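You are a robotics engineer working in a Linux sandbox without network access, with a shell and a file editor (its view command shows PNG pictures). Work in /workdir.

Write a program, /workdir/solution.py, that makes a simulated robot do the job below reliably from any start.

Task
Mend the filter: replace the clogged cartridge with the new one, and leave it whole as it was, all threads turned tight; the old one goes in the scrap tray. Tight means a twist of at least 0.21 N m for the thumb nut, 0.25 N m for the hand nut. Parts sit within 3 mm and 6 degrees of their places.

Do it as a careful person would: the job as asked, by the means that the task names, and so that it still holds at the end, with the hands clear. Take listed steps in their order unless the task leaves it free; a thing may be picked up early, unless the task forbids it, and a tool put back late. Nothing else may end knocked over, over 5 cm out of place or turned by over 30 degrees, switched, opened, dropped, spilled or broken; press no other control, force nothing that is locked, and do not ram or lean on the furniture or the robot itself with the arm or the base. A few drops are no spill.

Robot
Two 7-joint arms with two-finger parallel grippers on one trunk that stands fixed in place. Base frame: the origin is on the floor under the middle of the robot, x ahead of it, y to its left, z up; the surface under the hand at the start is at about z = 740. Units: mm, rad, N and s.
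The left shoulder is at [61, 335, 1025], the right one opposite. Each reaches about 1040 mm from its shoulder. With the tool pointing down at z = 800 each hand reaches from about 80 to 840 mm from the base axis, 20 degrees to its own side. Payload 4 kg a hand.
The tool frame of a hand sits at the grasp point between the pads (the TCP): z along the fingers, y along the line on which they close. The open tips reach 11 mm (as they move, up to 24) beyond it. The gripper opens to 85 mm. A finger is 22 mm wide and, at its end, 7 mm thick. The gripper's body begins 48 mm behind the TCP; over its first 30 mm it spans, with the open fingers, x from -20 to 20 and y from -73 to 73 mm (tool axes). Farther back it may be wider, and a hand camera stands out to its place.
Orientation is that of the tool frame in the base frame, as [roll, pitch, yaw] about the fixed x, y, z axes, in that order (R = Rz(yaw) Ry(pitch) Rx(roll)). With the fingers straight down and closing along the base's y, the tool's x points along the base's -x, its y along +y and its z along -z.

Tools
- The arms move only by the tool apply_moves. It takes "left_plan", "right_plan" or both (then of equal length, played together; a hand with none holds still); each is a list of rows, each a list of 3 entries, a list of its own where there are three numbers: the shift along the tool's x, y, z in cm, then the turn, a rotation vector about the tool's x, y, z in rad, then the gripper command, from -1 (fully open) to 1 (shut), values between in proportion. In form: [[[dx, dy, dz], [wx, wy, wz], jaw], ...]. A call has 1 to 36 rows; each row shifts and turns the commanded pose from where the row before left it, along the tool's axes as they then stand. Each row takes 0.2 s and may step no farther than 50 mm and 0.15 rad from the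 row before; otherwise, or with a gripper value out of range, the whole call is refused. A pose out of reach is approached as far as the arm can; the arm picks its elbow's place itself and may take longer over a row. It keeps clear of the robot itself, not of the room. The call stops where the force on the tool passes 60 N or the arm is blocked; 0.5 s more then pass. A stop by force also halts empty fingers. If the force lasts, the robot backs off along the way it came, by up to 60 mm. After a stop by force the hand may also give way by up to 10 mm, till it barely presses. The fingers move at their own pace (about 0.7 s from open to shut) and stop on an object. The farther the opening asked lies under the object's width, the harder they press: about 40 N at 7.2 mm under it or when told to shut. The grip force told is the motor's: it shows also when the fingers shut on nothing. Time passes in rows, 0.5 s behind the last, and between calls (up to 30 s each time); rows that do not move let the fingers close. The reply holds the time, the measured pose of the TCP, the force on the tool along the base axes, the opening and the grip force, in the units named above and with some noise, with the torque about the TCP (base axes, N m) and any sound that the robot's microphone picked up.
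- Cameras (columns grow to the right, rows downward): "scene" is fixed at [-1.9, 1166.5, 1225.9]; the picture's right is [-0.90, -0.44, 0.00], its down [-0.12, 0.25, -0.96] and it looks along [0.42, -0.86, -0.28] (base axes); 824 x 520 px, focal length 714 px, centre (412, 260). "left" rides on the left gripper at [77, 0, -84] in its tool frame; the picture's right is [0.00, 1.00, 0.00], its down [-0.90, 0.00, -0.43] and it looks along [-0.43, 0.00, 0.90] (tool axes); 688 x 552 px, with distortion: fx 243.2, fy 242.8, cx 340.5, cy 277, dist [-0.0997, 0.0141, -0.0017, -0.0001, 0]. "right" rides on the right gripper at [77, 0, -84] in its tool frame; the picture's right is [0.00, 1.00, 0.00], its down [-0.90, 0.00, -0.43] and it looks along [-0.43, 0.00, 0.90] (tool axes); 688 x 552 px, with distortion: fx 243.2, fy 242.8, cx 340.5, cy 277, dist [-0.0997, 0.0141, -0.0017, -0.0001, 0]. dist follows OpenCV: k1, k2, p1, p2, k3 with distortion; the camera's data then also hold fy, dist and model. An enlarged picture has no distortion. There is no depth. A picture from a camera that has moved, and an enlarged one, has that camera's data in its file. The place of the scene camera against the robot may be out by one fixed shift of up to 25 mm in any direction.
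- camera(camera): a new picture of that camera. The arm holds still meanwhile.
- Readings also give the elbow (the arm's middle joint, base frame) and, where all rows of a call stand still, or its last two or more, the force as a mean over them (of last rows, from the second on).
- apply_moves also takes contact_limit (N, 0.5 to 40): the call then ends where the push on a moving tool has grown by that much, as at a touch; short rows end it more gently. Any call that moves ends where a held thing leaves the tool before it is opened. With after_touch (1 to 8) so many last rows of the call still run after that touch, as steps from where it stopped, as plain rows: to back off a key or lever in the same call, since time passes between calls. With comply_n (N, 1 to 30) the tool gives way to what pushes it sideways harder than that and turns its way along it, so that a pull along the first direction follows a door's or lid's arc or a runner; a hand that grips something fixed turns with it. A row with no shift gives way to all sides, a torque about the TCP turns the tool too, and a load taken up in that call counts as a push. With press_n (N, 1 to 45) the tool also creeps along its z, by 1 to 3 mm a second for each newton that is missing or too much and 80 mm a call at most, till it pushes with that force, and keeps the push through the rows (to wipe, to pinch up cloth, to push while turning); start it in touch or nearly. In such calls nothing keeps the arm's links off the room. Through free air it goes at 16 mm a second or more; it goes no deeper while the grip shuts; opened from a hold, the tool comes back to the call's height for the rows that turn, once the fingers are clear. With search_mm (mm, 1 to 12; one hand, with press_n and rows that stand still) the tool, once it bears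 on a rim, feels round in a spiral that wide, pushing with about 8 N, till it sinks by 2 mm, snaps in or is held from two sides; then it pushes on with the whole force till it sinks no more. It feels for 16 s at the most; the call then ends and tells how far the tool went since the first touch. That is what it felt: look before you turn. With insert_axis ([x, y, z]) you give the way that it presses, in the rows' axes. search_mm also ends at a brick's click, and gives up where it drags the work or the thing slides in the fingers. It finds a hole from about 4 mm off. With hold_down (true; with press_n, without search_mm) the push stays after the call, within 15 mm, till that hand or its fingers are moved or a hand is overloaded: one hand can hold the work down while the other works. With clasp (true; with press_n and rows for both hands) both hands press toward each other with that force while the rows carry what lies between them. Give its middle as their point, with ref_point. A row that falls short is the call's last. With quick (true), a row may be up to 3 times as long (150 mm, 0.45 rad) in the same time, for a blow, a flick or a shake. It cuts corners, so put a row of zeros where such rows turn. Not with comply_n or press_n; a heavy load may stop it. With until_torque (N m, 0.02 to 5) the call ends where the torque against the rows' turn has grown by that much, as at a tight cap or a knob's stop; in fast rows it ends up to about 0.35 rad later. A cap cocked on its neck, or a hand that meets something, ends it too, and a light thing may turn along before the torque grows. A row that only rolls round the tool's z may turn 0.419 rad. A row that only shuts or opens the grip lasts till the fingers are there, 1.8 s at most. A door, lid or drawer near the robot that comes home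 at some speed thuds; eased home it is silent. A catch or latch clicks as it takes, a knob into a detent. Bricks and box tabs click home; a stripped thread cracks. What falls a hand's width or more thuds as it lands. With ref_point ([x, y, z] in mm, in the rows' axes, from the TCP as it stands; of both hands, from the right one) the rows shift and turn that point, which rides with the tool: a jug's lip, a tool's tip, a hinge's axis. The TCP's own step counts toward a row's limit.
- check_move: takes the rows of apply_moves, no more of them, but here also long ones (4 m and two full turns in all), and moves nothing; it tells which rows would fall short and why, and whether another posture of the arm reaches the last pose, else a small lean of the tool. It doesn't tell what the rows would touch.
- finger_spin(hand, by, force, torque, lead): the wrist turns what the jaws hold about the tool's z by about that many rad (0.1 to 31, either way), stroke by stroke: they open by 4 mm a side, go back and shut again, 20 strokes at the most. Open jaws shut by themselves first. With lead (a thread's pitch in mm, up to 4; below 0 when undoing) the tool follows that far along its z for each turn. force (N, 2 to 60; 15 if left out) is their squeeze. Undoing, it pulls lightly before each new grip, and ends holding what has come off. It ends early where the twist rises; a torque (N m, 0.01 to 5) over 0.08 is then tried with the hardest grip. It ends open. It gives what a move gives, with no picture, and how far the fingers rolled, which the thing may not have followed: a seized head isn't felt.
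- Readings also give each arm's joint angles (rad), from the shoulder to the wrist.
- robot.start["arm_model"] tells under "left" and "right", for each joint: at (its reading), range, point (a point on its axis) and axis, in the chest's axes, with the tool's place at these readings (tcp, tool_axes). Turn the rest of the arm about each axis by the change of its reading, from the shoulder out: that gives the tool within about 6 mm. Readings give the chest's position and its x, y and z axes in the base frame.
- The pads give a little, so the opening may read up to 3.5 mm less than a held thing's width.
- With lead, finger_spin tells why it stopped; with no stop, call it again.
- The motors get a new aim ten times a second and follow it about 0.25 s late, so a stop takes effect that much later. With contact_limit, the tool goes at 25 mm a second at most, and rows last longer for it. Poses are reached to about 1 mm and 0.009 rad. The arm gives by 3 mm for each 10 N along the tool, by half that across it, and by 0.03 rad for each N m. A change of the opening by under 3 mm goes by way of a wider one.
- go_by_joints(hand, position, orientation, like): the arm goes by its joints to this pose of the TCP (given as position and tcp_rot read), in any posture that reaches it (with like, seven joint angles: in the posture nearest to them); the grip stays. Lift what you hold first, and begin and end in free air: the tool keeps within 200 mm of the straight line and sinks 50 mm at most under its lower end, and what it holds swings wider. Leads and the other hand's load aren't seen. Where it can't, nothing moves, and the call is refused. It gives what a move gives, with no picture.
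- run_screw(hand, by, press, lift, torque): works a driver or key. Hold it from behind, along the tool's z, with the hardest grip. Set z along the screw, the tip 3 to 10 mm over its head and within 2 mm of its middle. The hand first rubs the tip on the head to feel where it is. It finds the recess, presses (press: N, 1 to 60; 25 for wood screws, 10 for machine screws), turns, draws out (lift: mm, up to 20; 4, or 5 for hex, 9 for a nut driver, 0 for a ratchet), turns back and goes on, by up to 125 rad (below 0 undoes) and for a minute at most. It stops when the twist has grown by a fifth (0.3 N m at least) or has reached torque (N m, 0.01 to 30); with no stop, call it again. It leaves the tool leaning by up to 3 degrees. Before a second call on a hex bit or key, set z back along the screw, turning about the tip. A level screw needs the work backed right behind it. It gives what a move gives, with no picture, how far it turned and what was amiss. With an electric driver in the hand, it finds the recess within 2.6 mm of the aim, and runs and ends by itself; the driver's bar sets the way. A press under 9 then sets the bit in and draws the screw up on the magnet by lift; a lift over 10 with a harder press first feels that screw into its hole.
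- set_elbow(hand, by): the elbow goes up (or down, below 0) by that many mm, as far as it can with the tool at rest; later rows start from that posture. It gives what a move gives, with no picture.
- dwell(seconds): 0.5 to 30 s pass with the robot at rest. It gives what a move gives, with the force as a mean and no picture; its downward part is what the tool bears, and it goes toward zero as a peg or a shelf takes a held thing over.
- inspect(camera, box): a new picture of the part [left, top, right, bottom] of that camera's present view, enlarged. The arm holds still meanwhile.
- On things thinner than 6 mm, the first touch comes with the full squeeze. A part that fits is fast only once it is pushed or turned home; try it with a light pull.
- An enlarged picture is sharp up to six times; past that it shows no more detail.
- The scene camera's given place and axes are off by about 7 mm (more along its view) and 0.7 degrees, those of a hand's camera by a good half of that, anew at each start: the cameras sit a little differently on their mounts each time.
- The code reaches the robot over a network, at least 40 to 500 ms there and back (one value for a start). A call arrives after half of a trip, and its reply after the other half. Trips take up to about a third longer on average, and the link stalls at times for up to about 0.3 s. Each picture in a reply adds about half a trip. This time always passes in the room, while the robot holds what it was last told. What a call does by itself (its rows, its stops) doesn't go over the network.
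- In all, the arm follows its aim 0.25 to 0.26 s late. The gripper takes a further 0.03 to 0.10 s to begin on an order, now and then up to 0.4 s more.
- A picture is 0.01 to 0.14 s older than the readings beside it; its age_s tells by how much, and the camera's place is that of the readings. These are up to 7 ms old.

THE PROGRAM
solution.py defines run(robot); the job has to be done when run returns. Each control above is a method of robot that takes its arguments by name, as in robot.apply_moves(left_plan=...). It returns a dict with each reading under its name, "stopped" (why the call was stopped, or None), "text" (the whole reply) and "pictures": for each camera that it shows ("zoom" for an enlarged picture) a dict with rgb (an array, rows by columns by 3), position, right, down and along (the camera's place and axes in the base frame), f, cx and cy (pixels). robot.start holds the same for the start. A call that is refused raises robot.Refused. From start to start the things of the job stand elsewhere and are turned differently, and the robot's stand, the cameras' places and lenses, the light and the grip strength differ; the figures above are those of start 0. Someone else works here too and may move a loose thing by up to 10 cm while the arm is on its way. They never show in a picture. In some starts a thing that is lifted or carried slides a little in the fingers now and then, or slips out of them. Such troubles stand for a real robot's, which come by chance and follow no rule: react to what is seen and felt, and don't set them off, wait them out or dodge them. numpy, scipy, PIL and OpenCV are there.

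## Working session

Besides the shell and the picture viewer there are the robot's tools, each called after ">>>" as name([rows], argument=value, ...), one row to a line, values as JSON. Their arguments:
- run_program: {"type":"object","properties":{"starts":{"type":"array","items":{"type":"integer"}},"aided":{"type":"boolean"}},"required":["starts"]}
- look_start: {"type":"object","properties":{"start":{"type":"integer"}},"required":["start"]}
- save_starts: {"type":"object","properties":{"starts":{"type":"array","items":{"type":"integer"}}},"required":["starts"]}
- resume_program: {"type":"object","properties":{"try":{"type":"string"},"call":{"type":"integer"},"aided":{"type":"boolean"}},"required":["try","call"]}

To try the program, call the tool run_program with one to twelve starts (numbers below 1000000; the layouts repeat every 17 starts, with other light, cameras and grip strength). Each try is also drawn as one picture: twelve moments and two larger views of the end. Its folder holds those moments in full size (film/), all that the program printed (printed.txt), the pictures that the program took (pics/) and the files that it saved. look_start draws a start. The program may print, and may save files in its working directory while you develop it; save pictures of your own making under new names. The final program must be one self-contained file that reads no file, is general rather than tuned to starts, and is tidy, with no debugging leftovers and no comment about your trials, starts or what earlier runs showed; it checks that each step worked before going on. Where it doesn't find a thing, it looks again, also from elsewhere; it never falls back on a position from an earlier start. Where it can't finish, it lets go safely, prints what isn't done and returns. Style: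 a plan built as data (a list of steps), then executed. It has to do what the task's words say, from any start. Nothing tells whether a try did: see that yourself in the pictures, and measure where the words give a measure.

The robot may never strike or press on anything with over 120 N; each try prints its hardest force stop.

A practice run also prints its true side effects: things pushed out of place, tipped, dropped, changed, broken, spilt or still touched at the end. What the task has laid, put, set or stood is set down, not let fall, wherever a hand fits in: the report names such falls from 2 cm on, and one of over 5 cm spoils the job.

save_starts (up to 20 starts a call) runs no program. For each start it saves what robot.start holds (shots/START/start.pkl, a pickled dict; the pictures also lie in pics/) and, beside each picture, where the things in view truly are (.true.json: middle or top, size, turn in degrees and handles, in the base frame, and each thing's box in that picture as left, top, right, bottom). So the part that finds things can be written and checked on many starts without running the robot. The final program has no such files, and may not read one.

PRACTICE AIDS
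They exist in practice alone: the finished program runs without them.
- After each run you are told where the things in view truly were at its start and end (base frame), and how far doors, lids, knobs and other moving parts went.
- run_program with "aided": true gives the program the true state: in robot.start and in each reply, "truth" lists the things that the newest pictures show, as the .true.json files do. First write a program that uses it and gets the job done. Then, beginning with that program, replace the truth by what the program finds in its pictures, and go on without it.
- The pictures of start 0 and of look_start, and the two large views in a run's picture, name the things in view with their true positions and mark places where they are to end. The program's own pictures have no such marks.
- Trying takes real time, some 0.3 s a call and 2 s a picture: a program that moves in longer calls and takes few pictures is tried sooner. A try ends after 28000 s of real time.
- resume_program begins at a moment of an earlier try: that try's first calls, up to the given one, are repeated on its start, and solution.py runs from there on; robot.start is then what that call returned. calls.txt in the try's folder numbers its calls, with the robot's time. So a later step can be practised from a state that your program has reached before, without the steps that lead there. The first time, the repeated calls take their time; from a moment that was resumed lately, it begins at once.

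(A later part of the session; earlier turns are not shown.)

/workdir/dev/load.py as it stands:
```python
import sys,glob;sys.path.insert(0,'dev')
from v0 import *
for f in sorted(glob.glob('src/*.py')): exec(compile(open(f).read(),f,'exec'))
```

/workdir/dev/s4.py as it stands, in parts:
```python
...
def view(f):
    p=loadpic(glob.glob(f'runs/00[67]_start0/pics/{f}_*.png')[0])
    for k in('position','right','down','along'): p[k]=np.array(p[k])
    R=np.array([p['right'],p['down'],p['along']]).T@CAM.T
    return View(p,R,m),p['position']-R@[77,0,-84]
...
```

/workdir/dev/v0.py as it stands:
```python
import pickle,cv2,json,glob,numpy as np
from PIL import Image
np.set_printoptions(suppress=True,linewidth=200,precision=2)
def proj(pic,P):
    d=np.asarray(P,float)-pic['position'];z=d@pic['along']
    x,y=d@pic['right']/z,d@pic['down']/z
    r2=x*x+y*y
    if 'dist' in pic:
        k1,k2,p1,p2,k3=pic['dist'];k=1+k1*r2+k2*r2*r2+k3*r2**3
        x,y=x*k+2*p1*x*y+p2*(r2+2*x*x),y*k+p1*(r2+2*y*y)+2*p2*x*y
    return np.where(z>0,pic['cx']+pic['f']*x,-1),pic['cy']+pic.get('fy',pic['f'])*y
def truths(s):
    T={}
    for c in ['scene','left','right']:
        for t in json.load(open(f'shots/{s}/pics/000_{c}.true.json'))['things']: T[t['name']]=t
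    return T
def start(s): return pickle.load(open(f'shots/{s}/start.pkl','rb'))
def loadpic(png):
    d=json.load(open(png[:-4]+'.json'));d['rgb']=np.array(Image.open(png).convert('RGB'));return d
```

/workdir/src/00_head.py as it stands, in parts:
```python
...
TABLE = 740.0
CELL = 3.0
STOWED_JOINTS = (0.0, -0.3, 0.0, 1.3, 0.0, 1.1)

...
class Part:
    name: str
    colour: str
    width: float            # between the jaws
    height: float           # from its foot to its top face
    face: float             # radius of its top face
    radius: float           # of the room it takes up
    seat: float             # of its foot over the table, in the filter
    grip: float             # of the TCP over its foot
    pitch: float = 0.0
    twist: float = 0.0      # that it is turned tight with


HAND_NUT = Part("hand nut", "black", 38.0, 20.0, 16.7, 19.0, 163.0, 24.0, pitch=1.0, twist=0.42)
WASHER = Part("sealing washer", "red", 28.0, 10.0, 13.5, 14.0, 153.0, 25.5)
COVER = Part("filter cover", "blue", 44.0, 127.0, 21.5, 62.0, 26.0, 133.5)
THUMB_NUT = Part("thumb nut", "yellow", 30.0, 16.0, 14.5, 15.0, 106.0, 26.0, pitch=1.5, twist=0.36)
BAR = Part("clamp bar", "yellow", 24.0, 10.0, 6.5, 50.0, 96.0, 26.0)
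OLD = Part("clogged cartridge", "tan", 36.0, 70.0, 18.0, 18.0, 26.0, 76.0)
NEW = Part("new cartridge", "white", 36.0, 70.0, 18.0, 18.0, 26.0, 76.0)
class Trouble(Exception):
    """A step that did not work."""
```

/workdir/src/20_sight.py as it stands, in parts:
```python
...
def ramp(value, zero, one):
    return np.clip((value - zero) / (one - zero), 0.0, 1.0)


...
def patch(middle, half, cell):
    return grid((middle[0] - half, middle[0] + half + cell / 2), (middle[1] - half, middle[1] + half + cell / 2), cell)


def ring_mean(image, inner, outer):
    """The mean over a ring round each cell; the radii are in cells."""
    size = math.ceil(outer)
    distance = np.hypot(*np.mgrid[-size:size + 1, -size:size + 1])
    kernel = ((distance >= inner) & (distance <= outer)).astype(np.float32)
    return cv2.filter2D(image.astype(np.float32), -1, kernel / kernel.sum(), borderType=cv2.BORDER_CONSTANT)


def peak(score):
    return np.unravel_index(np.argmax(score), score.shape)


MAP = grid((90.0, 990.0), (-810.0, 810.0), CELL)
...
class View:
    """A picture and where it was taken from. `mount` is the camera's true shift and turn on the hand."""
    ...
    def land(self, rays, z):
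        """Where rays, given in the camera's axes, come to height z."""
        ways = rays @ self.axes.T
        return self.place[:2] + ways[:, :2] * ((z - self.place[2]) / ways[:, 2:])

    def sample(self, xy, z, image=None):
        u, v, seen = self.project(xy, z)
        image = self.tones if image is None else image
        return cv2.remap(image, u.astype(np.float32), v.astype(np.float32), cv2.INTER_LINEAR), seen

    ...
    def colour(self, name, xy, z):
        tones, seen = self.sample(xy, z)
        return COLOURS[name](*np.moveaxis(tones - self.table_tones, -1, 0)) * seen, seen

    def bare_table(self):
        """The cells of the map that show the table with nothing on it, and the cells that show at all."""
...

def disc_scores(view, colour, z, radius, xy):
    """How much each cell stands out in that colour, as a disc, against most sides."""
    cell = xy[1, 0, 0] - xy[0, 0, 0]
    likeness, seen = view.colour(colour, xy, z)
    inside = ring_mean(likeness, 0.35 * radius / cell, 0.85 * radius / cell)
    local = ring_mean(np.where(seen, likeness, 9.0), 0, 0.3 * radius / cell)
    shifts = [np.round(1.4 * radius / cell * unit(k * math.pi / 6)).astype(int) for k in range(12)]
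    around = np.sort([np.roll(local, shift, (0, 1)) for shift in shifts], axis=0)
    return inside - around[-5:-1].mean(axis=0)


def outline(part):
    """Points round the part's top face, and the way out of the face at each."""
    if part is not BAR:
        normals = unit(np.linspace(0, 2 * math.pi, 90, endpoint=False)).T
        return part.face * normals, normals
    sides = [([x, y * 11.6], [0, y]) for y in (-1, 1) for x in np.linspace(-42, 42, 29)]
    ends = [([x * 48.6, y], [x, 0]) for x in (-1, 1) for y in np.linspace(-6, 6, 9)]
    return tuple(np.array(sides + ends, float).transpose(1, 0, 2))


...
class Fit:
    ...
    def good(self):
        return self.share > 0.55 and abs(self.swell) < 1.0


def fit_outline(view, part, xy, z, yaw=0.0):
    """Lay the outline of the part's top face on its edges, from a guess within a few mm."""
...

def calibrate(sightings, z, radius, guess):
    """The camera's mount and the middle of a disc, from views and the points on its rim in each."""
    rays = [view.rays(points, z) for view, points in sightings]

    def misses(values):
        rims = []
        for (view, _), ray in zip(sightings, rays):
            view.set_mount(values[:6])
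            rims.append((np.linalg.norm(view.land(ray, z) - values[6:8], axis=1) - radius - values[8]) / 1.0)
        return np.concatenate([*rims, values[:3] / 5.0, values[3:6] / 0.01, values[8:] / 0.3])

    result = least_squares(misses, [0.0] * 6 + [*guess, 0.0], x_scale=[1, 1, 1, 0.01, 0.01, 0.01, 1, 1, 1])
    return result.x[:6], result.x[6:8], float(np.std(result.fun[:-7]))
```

View /tmp/m.png

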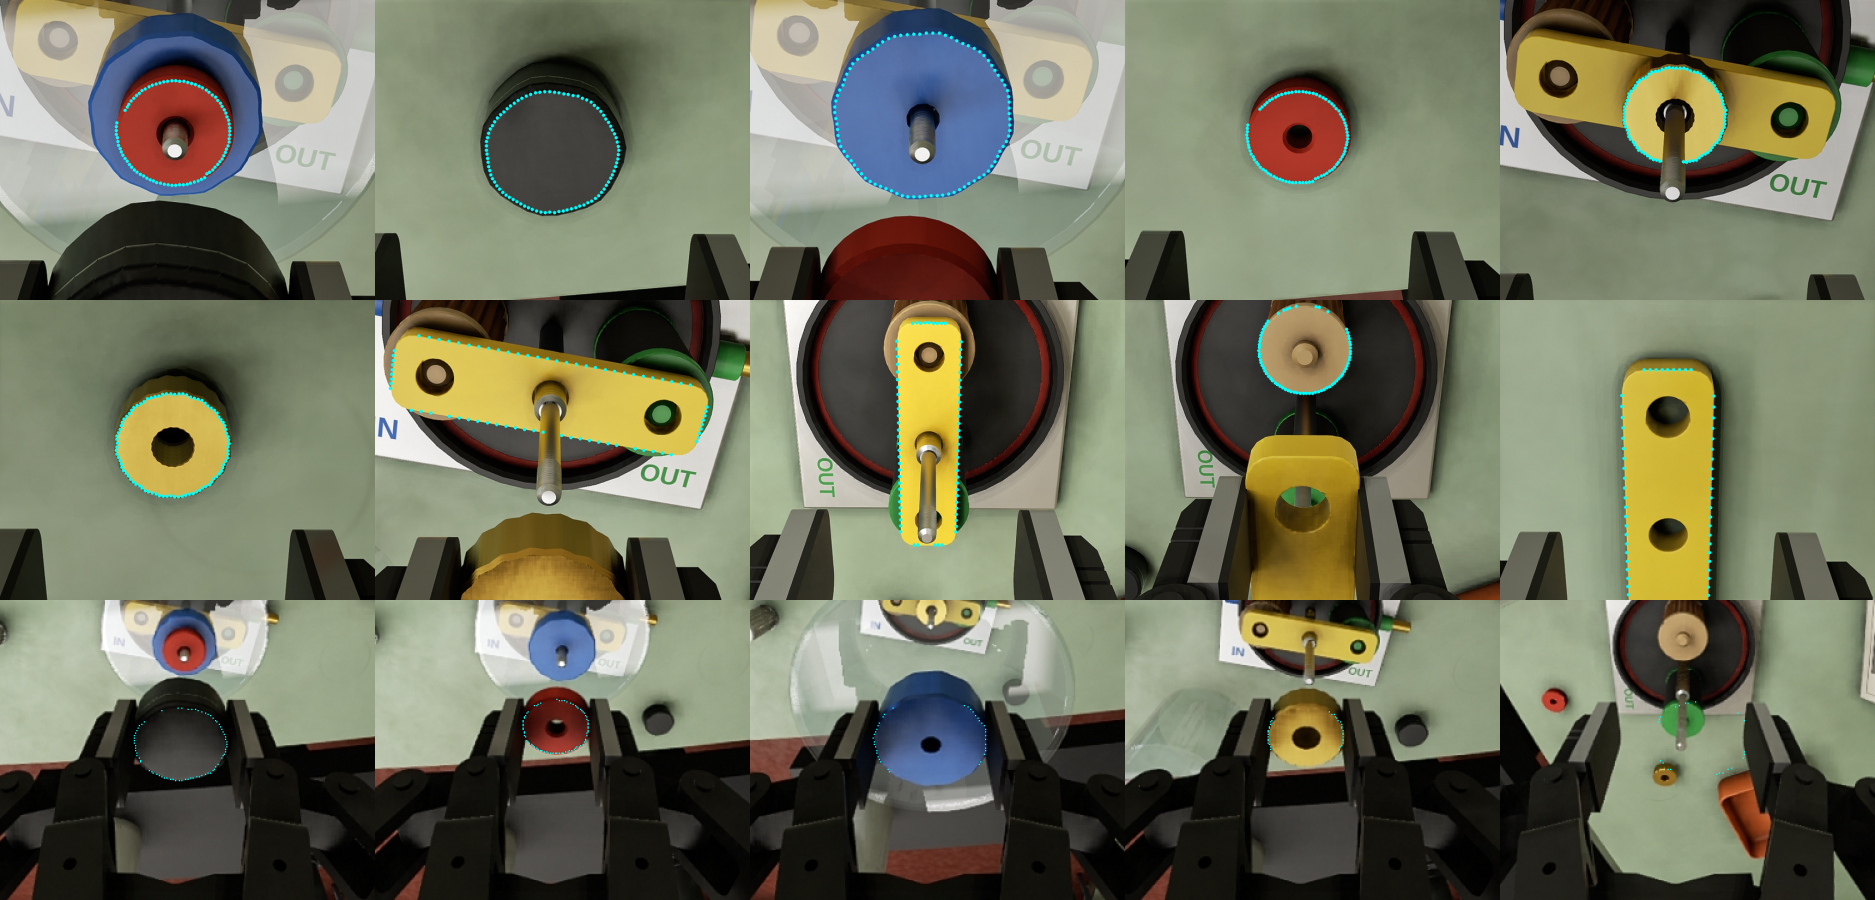

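```bash
cd /workdir
python3 - <<'E'
h=open('src/00_head.py').read()
h=h.replace('28.0, 10.0, 13.5','28.0, 10.0, 13.3').replace('127.0, 21.5','127.0, 20.7').replace('24.0, 10.0, 6.5, 50.0, 96.0, 26.0)','24.0, 10.0, 12.0, 50.0, 96.0, 26.0, aside=30.0)')
h=h.replace('''    pitch: float = 0.0
''','''    aside: float = 0.0      # of its middle ahead of the TCP, so that the hand misses the rod
    lead: float = 0.0       # of its thread
''').replace('pitch=1','lead=1').replace('18.0, 18.0, 26.0','17.9, 18.0, 26.0')
h=h.replace('''STOWED_JOINTS''','''ROD_TOP = TABLE + 173.0
SPIGOT = 36.0               # of each cartridge from the rod
TRAY_SIZE = (150.0, 120.0, 35.0)
CAMERA_BEHIND = 77.0        # of the hand's camera behind the TCP
HIGH = TABLE + 305.0        # an empty hand passes over everything at this height
HOVER = 65.0                # of the hand over its gripping height for a close look
SWING = 2.5                 # the wrist may turn this far from the middle of its range
STOWED_JOINTS''',1)
h+='''

class Lost(Trouble):
    """A part has left the fingers."""
'''
open('src/00_head.py','w').write(h)
s=open('src/20_sight.py').read()
a=s.index('def disc_scores');b=s.index('def outline')
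s=s[:a]+'''def footprint(part, yaw, margin, cell):
    """A mask of the part's top face, grown by a margin."""
    half = math.ceil((BAR.radius + 20 if part is BAR else part.face + 20) / cell)
    xy = np.dstack(np.mgrid[-half:half + 1, -half:half + 1]) * cell
    if part is BAR:
        return (np.abs(xy @ unit(yaw)) <= BAR.radius + margin) & (np.abs(xy @ unit(yaw + math.pi / 2)) <= BAR.face + margin)
    return np.linalg.norm(xy, axis=2) <= part.face + margin


def colour_scores(view, part, xy, z):
    """How well the part's colour and shape stand out at each cell, and at which yaw."""
    cell = xy[1, 0, 0] - xy[0, 0, 0]
    likeness, seen = view.colour(part.colour, xy, z)
    yaws = np.radians(np.arange(0, 180, 6) if part is BAR else [0])
    scores = []
    for yaw in yaws:
        inside, rim = footprint(part, yaw, -2.0, cell), footprint(part, yaw, 14.0, cell) & ~footprint(part, yaw, 4.0, cell)
        kernel = (inside / inside.sum() - rim / rim.sum()).astype(np.float32)
        scores.append(cv2.filter2D(likeness.astype(np.float32), -1, kernel))
    return np.max(scores, axis=0) * (ring_mean(seen, 0, (part.face + 14) / cell) > 0.99), yaws[np.argmax(scores, axis=0)]


def best_cells(score, xy, count, apart, least):
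    """The highest peaks of a score, some way apart."""
    score = score.copy()
    for _ in range(count):
        cell = peak(score)
        if score[cell] <= least:
            return
        yield cell
        score[np.linalg.norm(xy - xy[cell], axis=2) < apart] = -np.inf


def filter_places(views, bare):
    """Where the closed filter may stand: a patch that hides the table, with a dark bowl, yellow bar and black nut."""
    def mean_over_views(colour, z, inner, outer):
        looks = [view.colour(colour, MAP, z) for view in views]
        total = sum(ring_mean(likeness, inner / CELL, outer / CELL) for likeness, _ in looks)
        return total / np.maximum(sum(seen for _, seen in looks), 1)

    score = (ramp(ring_mean(~bare, 0, 75 / CELL), 0.7, 1.0) * ramp(ring_mean(bare, 110 / CELL, 140 / CELL), 0.1, 0.7)
             * ramp(mean_over_views("yellow", TABLE + BAR.seat + BAR.height, 0, 50), 0.0, 0.1)
             * mean_over_views("black", TABLE + COVER.seat, 35, 62)
             * (0.3 + mean_over_views("black", TABLE + HAND_NUT.seat + HAND_NUT.height, 0, 16)))
    return [MAP[cell] for cell in best_cells(score, MAP, 3, 80.0, 0.03)]


def tray_place(view):
    """The middle of the tray and the way that its long side runs, or None."""
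    likeness, seen = view.colour("orange", MAP, TABLE + TRAY_SIZE[2])
    mask = cv2.morphologyEx((likeness > 0.3).astype(np.uint8), cv2.MORPH_CLOSE, np.ones((5, 5), np.uint8))
    count, labels = cv2.connectedComponents(mask)
    for label in range(1, count):
        middle, sides, angle = cv2.minAreaRect(MAP[labels == label].astype(np.float32))
        if np.abs(np.sort(sides)[::-1] - TRAY_SIZE[:2]).max() < 25 and (labels == label).sum() * CELL ** 2 > 0.6 * np.prod(sides):
            return np.array(middle), math.radians(angle + 90 * (sides[0] < sides[1]))
    return None


'''+s[b:]
s=s.replace('y * 11.6','y * BAR.face').replace('x * 48.6','x * (BAR.radius - 1)')
s=s.replace('''def calibrate(''','''def locate(view, part, xy, z, yaw=0.0, reach=12.0):
    """The part's top face in a close picture, within `reach` of a guess, or None."""
    cell = 0.5
    model, ways = outline(part)
    steps = round(reach / cell)
    area = patch(xy, np.abs(model).max() + reach + 8, cell)
    tones, seen = view.sample(area, z)
    slopes = np.array(np.gradient(cv2.GaussianBlur(tones, (0, 0), 1.2), axis=(0, 1))) * seen[..., None]
    guesses = []
    for trial_yaw in yaw + np.radians([-6, -3, 0, 3, 6] if part is BAR else [0]):
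        spin = turn([0.0, 0.0, trial_yaw])[:2, :2]
        votes = 0.0
        for point, way in zip(model[::2] @ spin.T, ways[::2] @ spin.T):
            i, j = np.round((xy + point - area[0, 0]) / cell).astype(int)
            across = np.tensordot(way, slopes[:, i - steps:i + steps + 1, j - steps:j + steps + 1], 1)
            votes = votes + np.tanh(np.linalg.norm(across, axis=2) / 0.03)
        places = patch(xy, steps * cell, cell)
        guesses += [(votes[best], places[best], trial_yaw) for best in best_cells(votes, places, 3, 3.0, 0.0)]
    guesses.sort(key=lambda guess: -guess[0])
    fits = [fit_outline(view, part, place, z, trial_yaw) for _, place, trial_yaw in guesses[:3]]
    return max((fit for fit in fits if fit.good), key=lambda fit: fit.share - 0.2 * abs(fit.swell), default=None)


def calibrate(''')
s=s.replace('rims.append((np.linalg.norm(view.land(ray, z) - values[6:8], axis=1) - radius - values[8]) / 1.0)','rims.append(np.linalg.norm(view.land(ray, z) - values[6:8], axis=1) - radius - values[8])')
s=s.replace('abs(self.swell) < 1.0','abs(self.swell) < 1.2')
open('src/20_sight.py','w').write(s)
E
cat > src/10_hand.py <<'E'


# ---------------------------------------------------------------- the arms

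def wrap(angle):
    return (angle + math.pi) % (2 * math.pi) - math.pi


def unit(angle):
    return np.array([np.cos(angle), np.sin(angle)])


def turn(vector):
    return Rotation.from_rotvec(vector).as_matrix()


def tool_axes(heading, lean=0.0):
    """Fingers down and the camera looking along `heading`; a lean tips the fingers that way too."""
    c, s = math.cos(heading), math.sin(heading)
    return np.array([[-c, -s, 0.0], [-s, c, 0.0], [0.0, 0.0, -1.0]]) @ turn([0.0, -lean, 0.0])


def jaw_for(opening):
    return float(np.clip(1.0 - opening / 42.5, -1.0, 1.0))


class Hand:
    """One arm. It keeps its aim as a place, a heading that is not wrapped, and a lean."""

    def __init__(self, robot, side):
        self.robot, self.side = robot, side
        self.model = robot.start["arm_model"][side]
        self.chest = np.array(robot.start["chest position"], float)
        shoulder, elbow, wrist = np.array(self.model["point"])[1::2]
        self.shoulder = self.chest + shoulder
        self.length = np.linalg.norm(wrist - self.model["tcp"])
        upper, lower = np.linalg.norm(elbow - shoulder), np.linalg.norm(wrist - elbow)
        folded = np.linalg.norm([upper, 0.0] + lower * unit(self.model["range"][3][1]))
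        self.span = (folded + 20.0, upper + lower - 15.0)
        self.jaw, self.load = -1.0, None
        self.read(robot.start)
        self.aim, self.heading, self.lean = self.pos.copy(), self.measured_heading(), 0.0

    def read(self, reply):
        key = self.side + "_"
        self.pos = np.array(reply[key + "position"], float)
        self.rot = Rotation.from_euler("xyz", reply[key + "tcp_rot"]).as_matrix()
        self.joints = np.array(reply[key + "joint angles"], float)
        self.width = reply[key + "gripper_width"]
        self.force = np.array(reply.get(key + "mean force", reply[key + "wrist_force"]), float)
        self.twist = reply[key + "torque"][2]
        self.stopped = reply["stopped"]

    def measured_heading(self):
        return math.atan2(-self.rot[0, 1], self.rot[1, 1])

    def easy_heading(self, xy):
        """The heading that leaves the wrist in the middle of its range."""
        return math.atan2(self.shoulder[1] - xy[1], self.shoulder[0] - xy[0]) % (2 * math.pi)

    def within_range(self, xy, heading):
        easy = self.easy_heading(xy)
        return easy + wrap(heading - easy)

    def stretch(self, pos, heading=0.0, lean=0.0):
        """By how much a pose is too far from the shoulder or, below zero, too near."""
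        distance = np.linalg.norm(pos - self.length * tool_axes(heading, lean)[:, 2] - self.shoulder)
        return distance - np.clip(distance, *self.span)

    def reachable(self, pos, heading=0.0, lean=0.0):
        """The nearest place at the same height that the arm reaches."""
        pos = np.array(pos, float)
        for _ in range(100):
            stretch = self.stretch(pos, heading, lean)
            if not stretch:
                break
            pos[:2] += math.copysign(4.0, stretch) * unit(self.easy_heading(pos))
        return pos

    def by_joints(self, pos, rot, like):
        self.read(self.robot.go_by_joints(
            hand=self.side, position=[float(v) for v in pos], like=[float(v) for v in like],
            orientation=Rotation.from_matrix(rot).as_euler("xyz").tolist()))

    def unwind(self):
        """In free air, bring the elbow upright and the wrist to the middle of its range."""
        heading = self.easy_heading(self.aim)
        self.by_joints(self.aim, tool_axes(heading), [wrap(math.pi - heading), 0.2, 0.0, 1.5, 0.0, 1.45, 0.0])
        self.heading, self.lean = heading, 0.0

    def stow(self):
        """Raise the arm in front of its own shoulder, out of the other arm's way."""
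        joints = np.array([*STOWED_JOINTS, np.clip(self.joints[6], -2.6, 2.6)])
        rot, shift = np.eye(3), np.zeros(3)
        for axis, point, angle in zip(self.model["axis"], self.model["point"], joints - self.model["at"]):
            step = turn(np.array(axis) * angle)
            shift, rot = shift + rot @ (point - step @ point), rot @ step
        self.by_joints(self.chest + rot @ self.model["tcp"] + shift, rot @ np.array(self.model["tool_axes"]).T, joints)

    def still(self, count=1):
        return [[[0.0, 0.0, 0.0], [0.0, 0.0, 0.0], self.jaw]] * count

    def play(self, rows, **options):
        for first in range(0, len(rows), 36):
            self.read(self.robot.apply_moves(**{self.side + "_plan": rows[first:first + 36]}, **options))
            if self.stopped:
                break

    def check_load(self):
        if self.load and self.width < self.load.width - 5.0:
            part, self.load = self.load, None
            raise Lost(f"the {part.name} slipped out of the fingers")

    def move(self, pos, heading=None, lean=None, step=40.0, hold=0, **options):
        """A straight move. False where it ended early; the aim is then where it got to."""
        shift = np.array(pos, float) - self.aim
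        swing = 0.0 if heading is None else heading - self.heading
        tip = 0.0 if lean is None else lean - self.lean
        count = max(1, math.ceil(np.linalg.norm(shift) / step), math.ceil(math.hypot(swing, tip) / 0.145))
        frames = [tool_axes(self.heading + swing * i / count, self.lean + tip * i / count) for i in range(count + 1)]
        rows = [[(a.T @ shift / count / 10).tolist(), Rotation.from_matrix(a.T @ b).as_rotvec().tolist(), self.jaw]
                for a, b in zip(frames, frames[1:])]
        self.play(rows + self.still(hold), **options)
        done = 1.0
        if self.stopped and shift @ shift > 0.01:
            done = float(np.clip((self.pos - self.aim) @ shift / (shift @ shift), 0.0, 1.0))
        self.aim, self.heading, self.lean = self.aim + shift * done, self.heading + swing * done, self.lean + tip * done
        astray = (np.linalg.norm(self.pos - self.aim) > 10.0
                  or abs(wrap(self.measured_heading() - self.heading)) > 0.1)
        if astray:
            self.aim, self.lean = self.pos.copy(), math.asin(self.rot[:2, 2] @ unit(self.measured_heading()))
            self.heading += wrap(self.measured_heading() - self.heading)
        self.check_load()
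        return not (self.stopped or astray)

    def go(self, pos, heading=None, lean=None, **options):
        """A straight move through free air."""
        if not self.move(pos, heading, lean, **options):
            raise Trouble(f"the hand did not get to {np.round(pos)}: {self.stopped or 'out of reach'}")

    def to_height(self, z, **options):
        return self.move([self.aim[0], self.aim[1], z], **options)

    def settle(self, tolerance=0.4):
        """Take out what the arm misses its aim by."""
        goal = tool_axes(self.heading, self.lean)
        for _ in range(5):
            miss = self.aim - self.pos
            twist = Rotation.from_matrix(self.rot.T @ goal).as_rotvec()
            askew = np.linalg.norm(twist) > 0.008
            if np.linalg.norm(miss[:2]) < tolerance and abs(miss[2]) < 2 * tolerance and not askew:
                return
            if np.linalg.norm(miss) > 25 or np.linalg.norm(twist) > 0.14:
                raise Trouble("the arm does not reach its aim")
            self.play([[(goal.T @ miss * 0.08).tolist(), (twist * 0.8 * askew).tolist(), self.jaw]] + self.still())
            self.check_load()

    def set_jaw(self, opening, wait=1):
        self.jaw = jaw_for(opening)
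        self.play(self.still(wait))

    def roll(self, angle, **options):
        """Turn about the tool's axis, clockwise as seen from above. False where it was stopped."""
        count = math.ceil(abs(angle) / 0.418)
        self.play([[[0.0, 0.0, 0.0], [0.0, 0.0, angle / count], self.jaw]] * count, **options)
        if self.stopped:
            angle = angle / 2 + wrap(self.heading - angle / 2 - self.measured_heading())
        self.heading -= angle
        return not self.stopped
E
cat > dev/s2.py <<'E'
exec(open('dev/load.py').read())
print(tool_axes(0,0.2)[:,2])
for s in range(17):
    T=truths(s);V=[View(start(s)['pictures'][c]) for c in('left','right')]
    c=np.array(T['filter head']['centre'][:2]);n=np.array(T['new cartridge']['centre'][:2]);t=T['scrap tray']
    B=[v.bare_table()[0] for v in V];bare=B[0]|B[1]
    o=[]
    for v,b in zip(V,B):
        sc,_=colour_scores(v,NEW,MAP,810);sc=sc*ramp(ring_mean(bare,40/CELL,60/CELL),0.2,0.6)*(np.linalg.norm(MAP-c,axis=2)>120)
        o.append([(int(np.linalg.norm(MAP[k]-n)),round(float(sc[k]),2)) for k in best_cells(sc,MAP,2,40,0.1)])
    tr=[tray_place(v) for v in V]
    print(s,[(p-c).round().tolist() for p in filter_places(V,bare)],*o,[x and ((x[0]-t['centre'][:2]).round().tolist(),round((math.degrees(x[1])-t['yaw']+90)%180-90)) for x in tr])
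E
python3 dev/s2.py
```

```text
[ 0.2   0.   -0.98]
0 [[-4.0, -3.0], [242.0, -834.0], [299.0, 207.0]] [(7, 1.32), (556, 1.14)] [(10, 0.93), (249, 0.92)] [None, ([-4.0, -5.0], 0)]
1 [[0.0, 0.0], [243.0, -702.0], [162.0, -705.0]] [(1, 1.37), (201, 1.04)] [(3, 1.15), (236, 1.03)] [None, ([2.0, 1.0], 0)]
2 [[-12.0, -5.0], [69.0, -713.0], [-339.0, -419.0]] [(3, 1.4), (264, 1.09)] [(7, 1.19), (279, 1.09)] [([-269.0, 233.0], 14), ([-5.0, 4.0], 0)]
3 [[-2.0, -8.0], [526.0, -623.0], [421.0, -800.0]] [(11, 1.32), (366, 0.9)] [(2, 1.46), (421, 0.87)] [None, ([-3.0, 4.0], 0)]
4 [[2.0, 12.0], [563.0, -507.0], [314.0, -3.0]] [(625, 0.98), (147, 0.9)] [(377, 1.06), (72, 1.04)] [None, ([1.0, 4.0], 0)]
5 [[-2.0, 2.0], [268.0, -745.0], [-317.0, -514.0]] [(214, 1.17), (304, 1.12)] [(280, 1.07), (248, 0.88)] [([-265.0, 306.0], -35), ([1.0, -1.0], 0)]
6 [[2.0, 9.0], [500.0, -465.0], [503.0, -546.0]] [(9, 1.33), (138, 0.99)] [(7, 1.03), (327, 0.88)] [([-2.0, 32.0], -1), ([0.0, -3.0], 0)]
7 [[-3.0, -2.0], [108.0, -749.0], [189.0, -755.0]] [(6, 1.19), (298, 1.09)] [(327, 1.19), (7, 1.01)] [None, ([-2.0, -2.0], 0)]
8 [[6.0, -2.0], [252.0, -62.0], [219.0, -833.0]] [(2, 1.19), (374, 0.85)] [(12, 0.91), (211, 0.89)] [([-10.0, 18.0], 0), ([5.0, 0.0], 0)]
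9 [[-7.0, 13.0], [485.0, -491.0], [257.0, -713.0]] [(9, 1.19), (133, 0.85)] [(375, 1.17), (476, 0.85)] [None, ([-1.0, 1.0], 0)]
10 [[1.0, -1.0], [313.0, -706.0], [232.0, -709.0]] [(2, 1.21), (273, 0.96)] [(4, 0.99), (447, 0.99)] [None, ([-1.0, -4.0], 0)]
11 [[0.0, -3.0], [480.0, -621.0], [333.0, -810.0]] [(269, 1.26), (4, 1.21)] [(6, 1.08), (307, 1.07)] [None, ([-1.0, -5.0], 0)]
12 [[2.0, -2.0], [266.0, -725.0], [185.0, -725.0]] [(4, 1.53), (259, 1.15)] [(5, 1.28), (269, 0.98)] [([14.0, 26.0], 0), ([-0.0, -2.0], 0)]
13 [[-6.0, 0.0], [261.0, -687.0], [-279.0, -462.0]] [(5, 1.4), (249, 1.1)] [(7, 1.06), (267, 0.99)] [([-8.0, 5.0], 0), ([-4.0, 1.0], 0)]
14 [[0.0, -2.0], [588.0, -578.0], [408.0, -722.0]] [(6, 1.41), (371, 0.84)] [(5, 1.27), (107, 1.03)] [([-1.0, 16.0], -1), ([-5.0, -2.0], -1)]
15 [[-3.0, 2.0], [348.0, -730.0], [213.0, -730.0]] [(7, 1.27), (409, 1.01)] [(1, 1.06), (157, 0.85)] [([-15.0, 15.0], 0), ([-9.0, 0.0], -2)]
16 [[2.0, 4.0], [287.0, -704.0], [491.0, -455.0]] [(7, 1.04), (584, 0.86)] [(423, 0.93), (159, 0.79)] [([3.0, 16.0], -1), ([0.0, 5.0], 0)]
```

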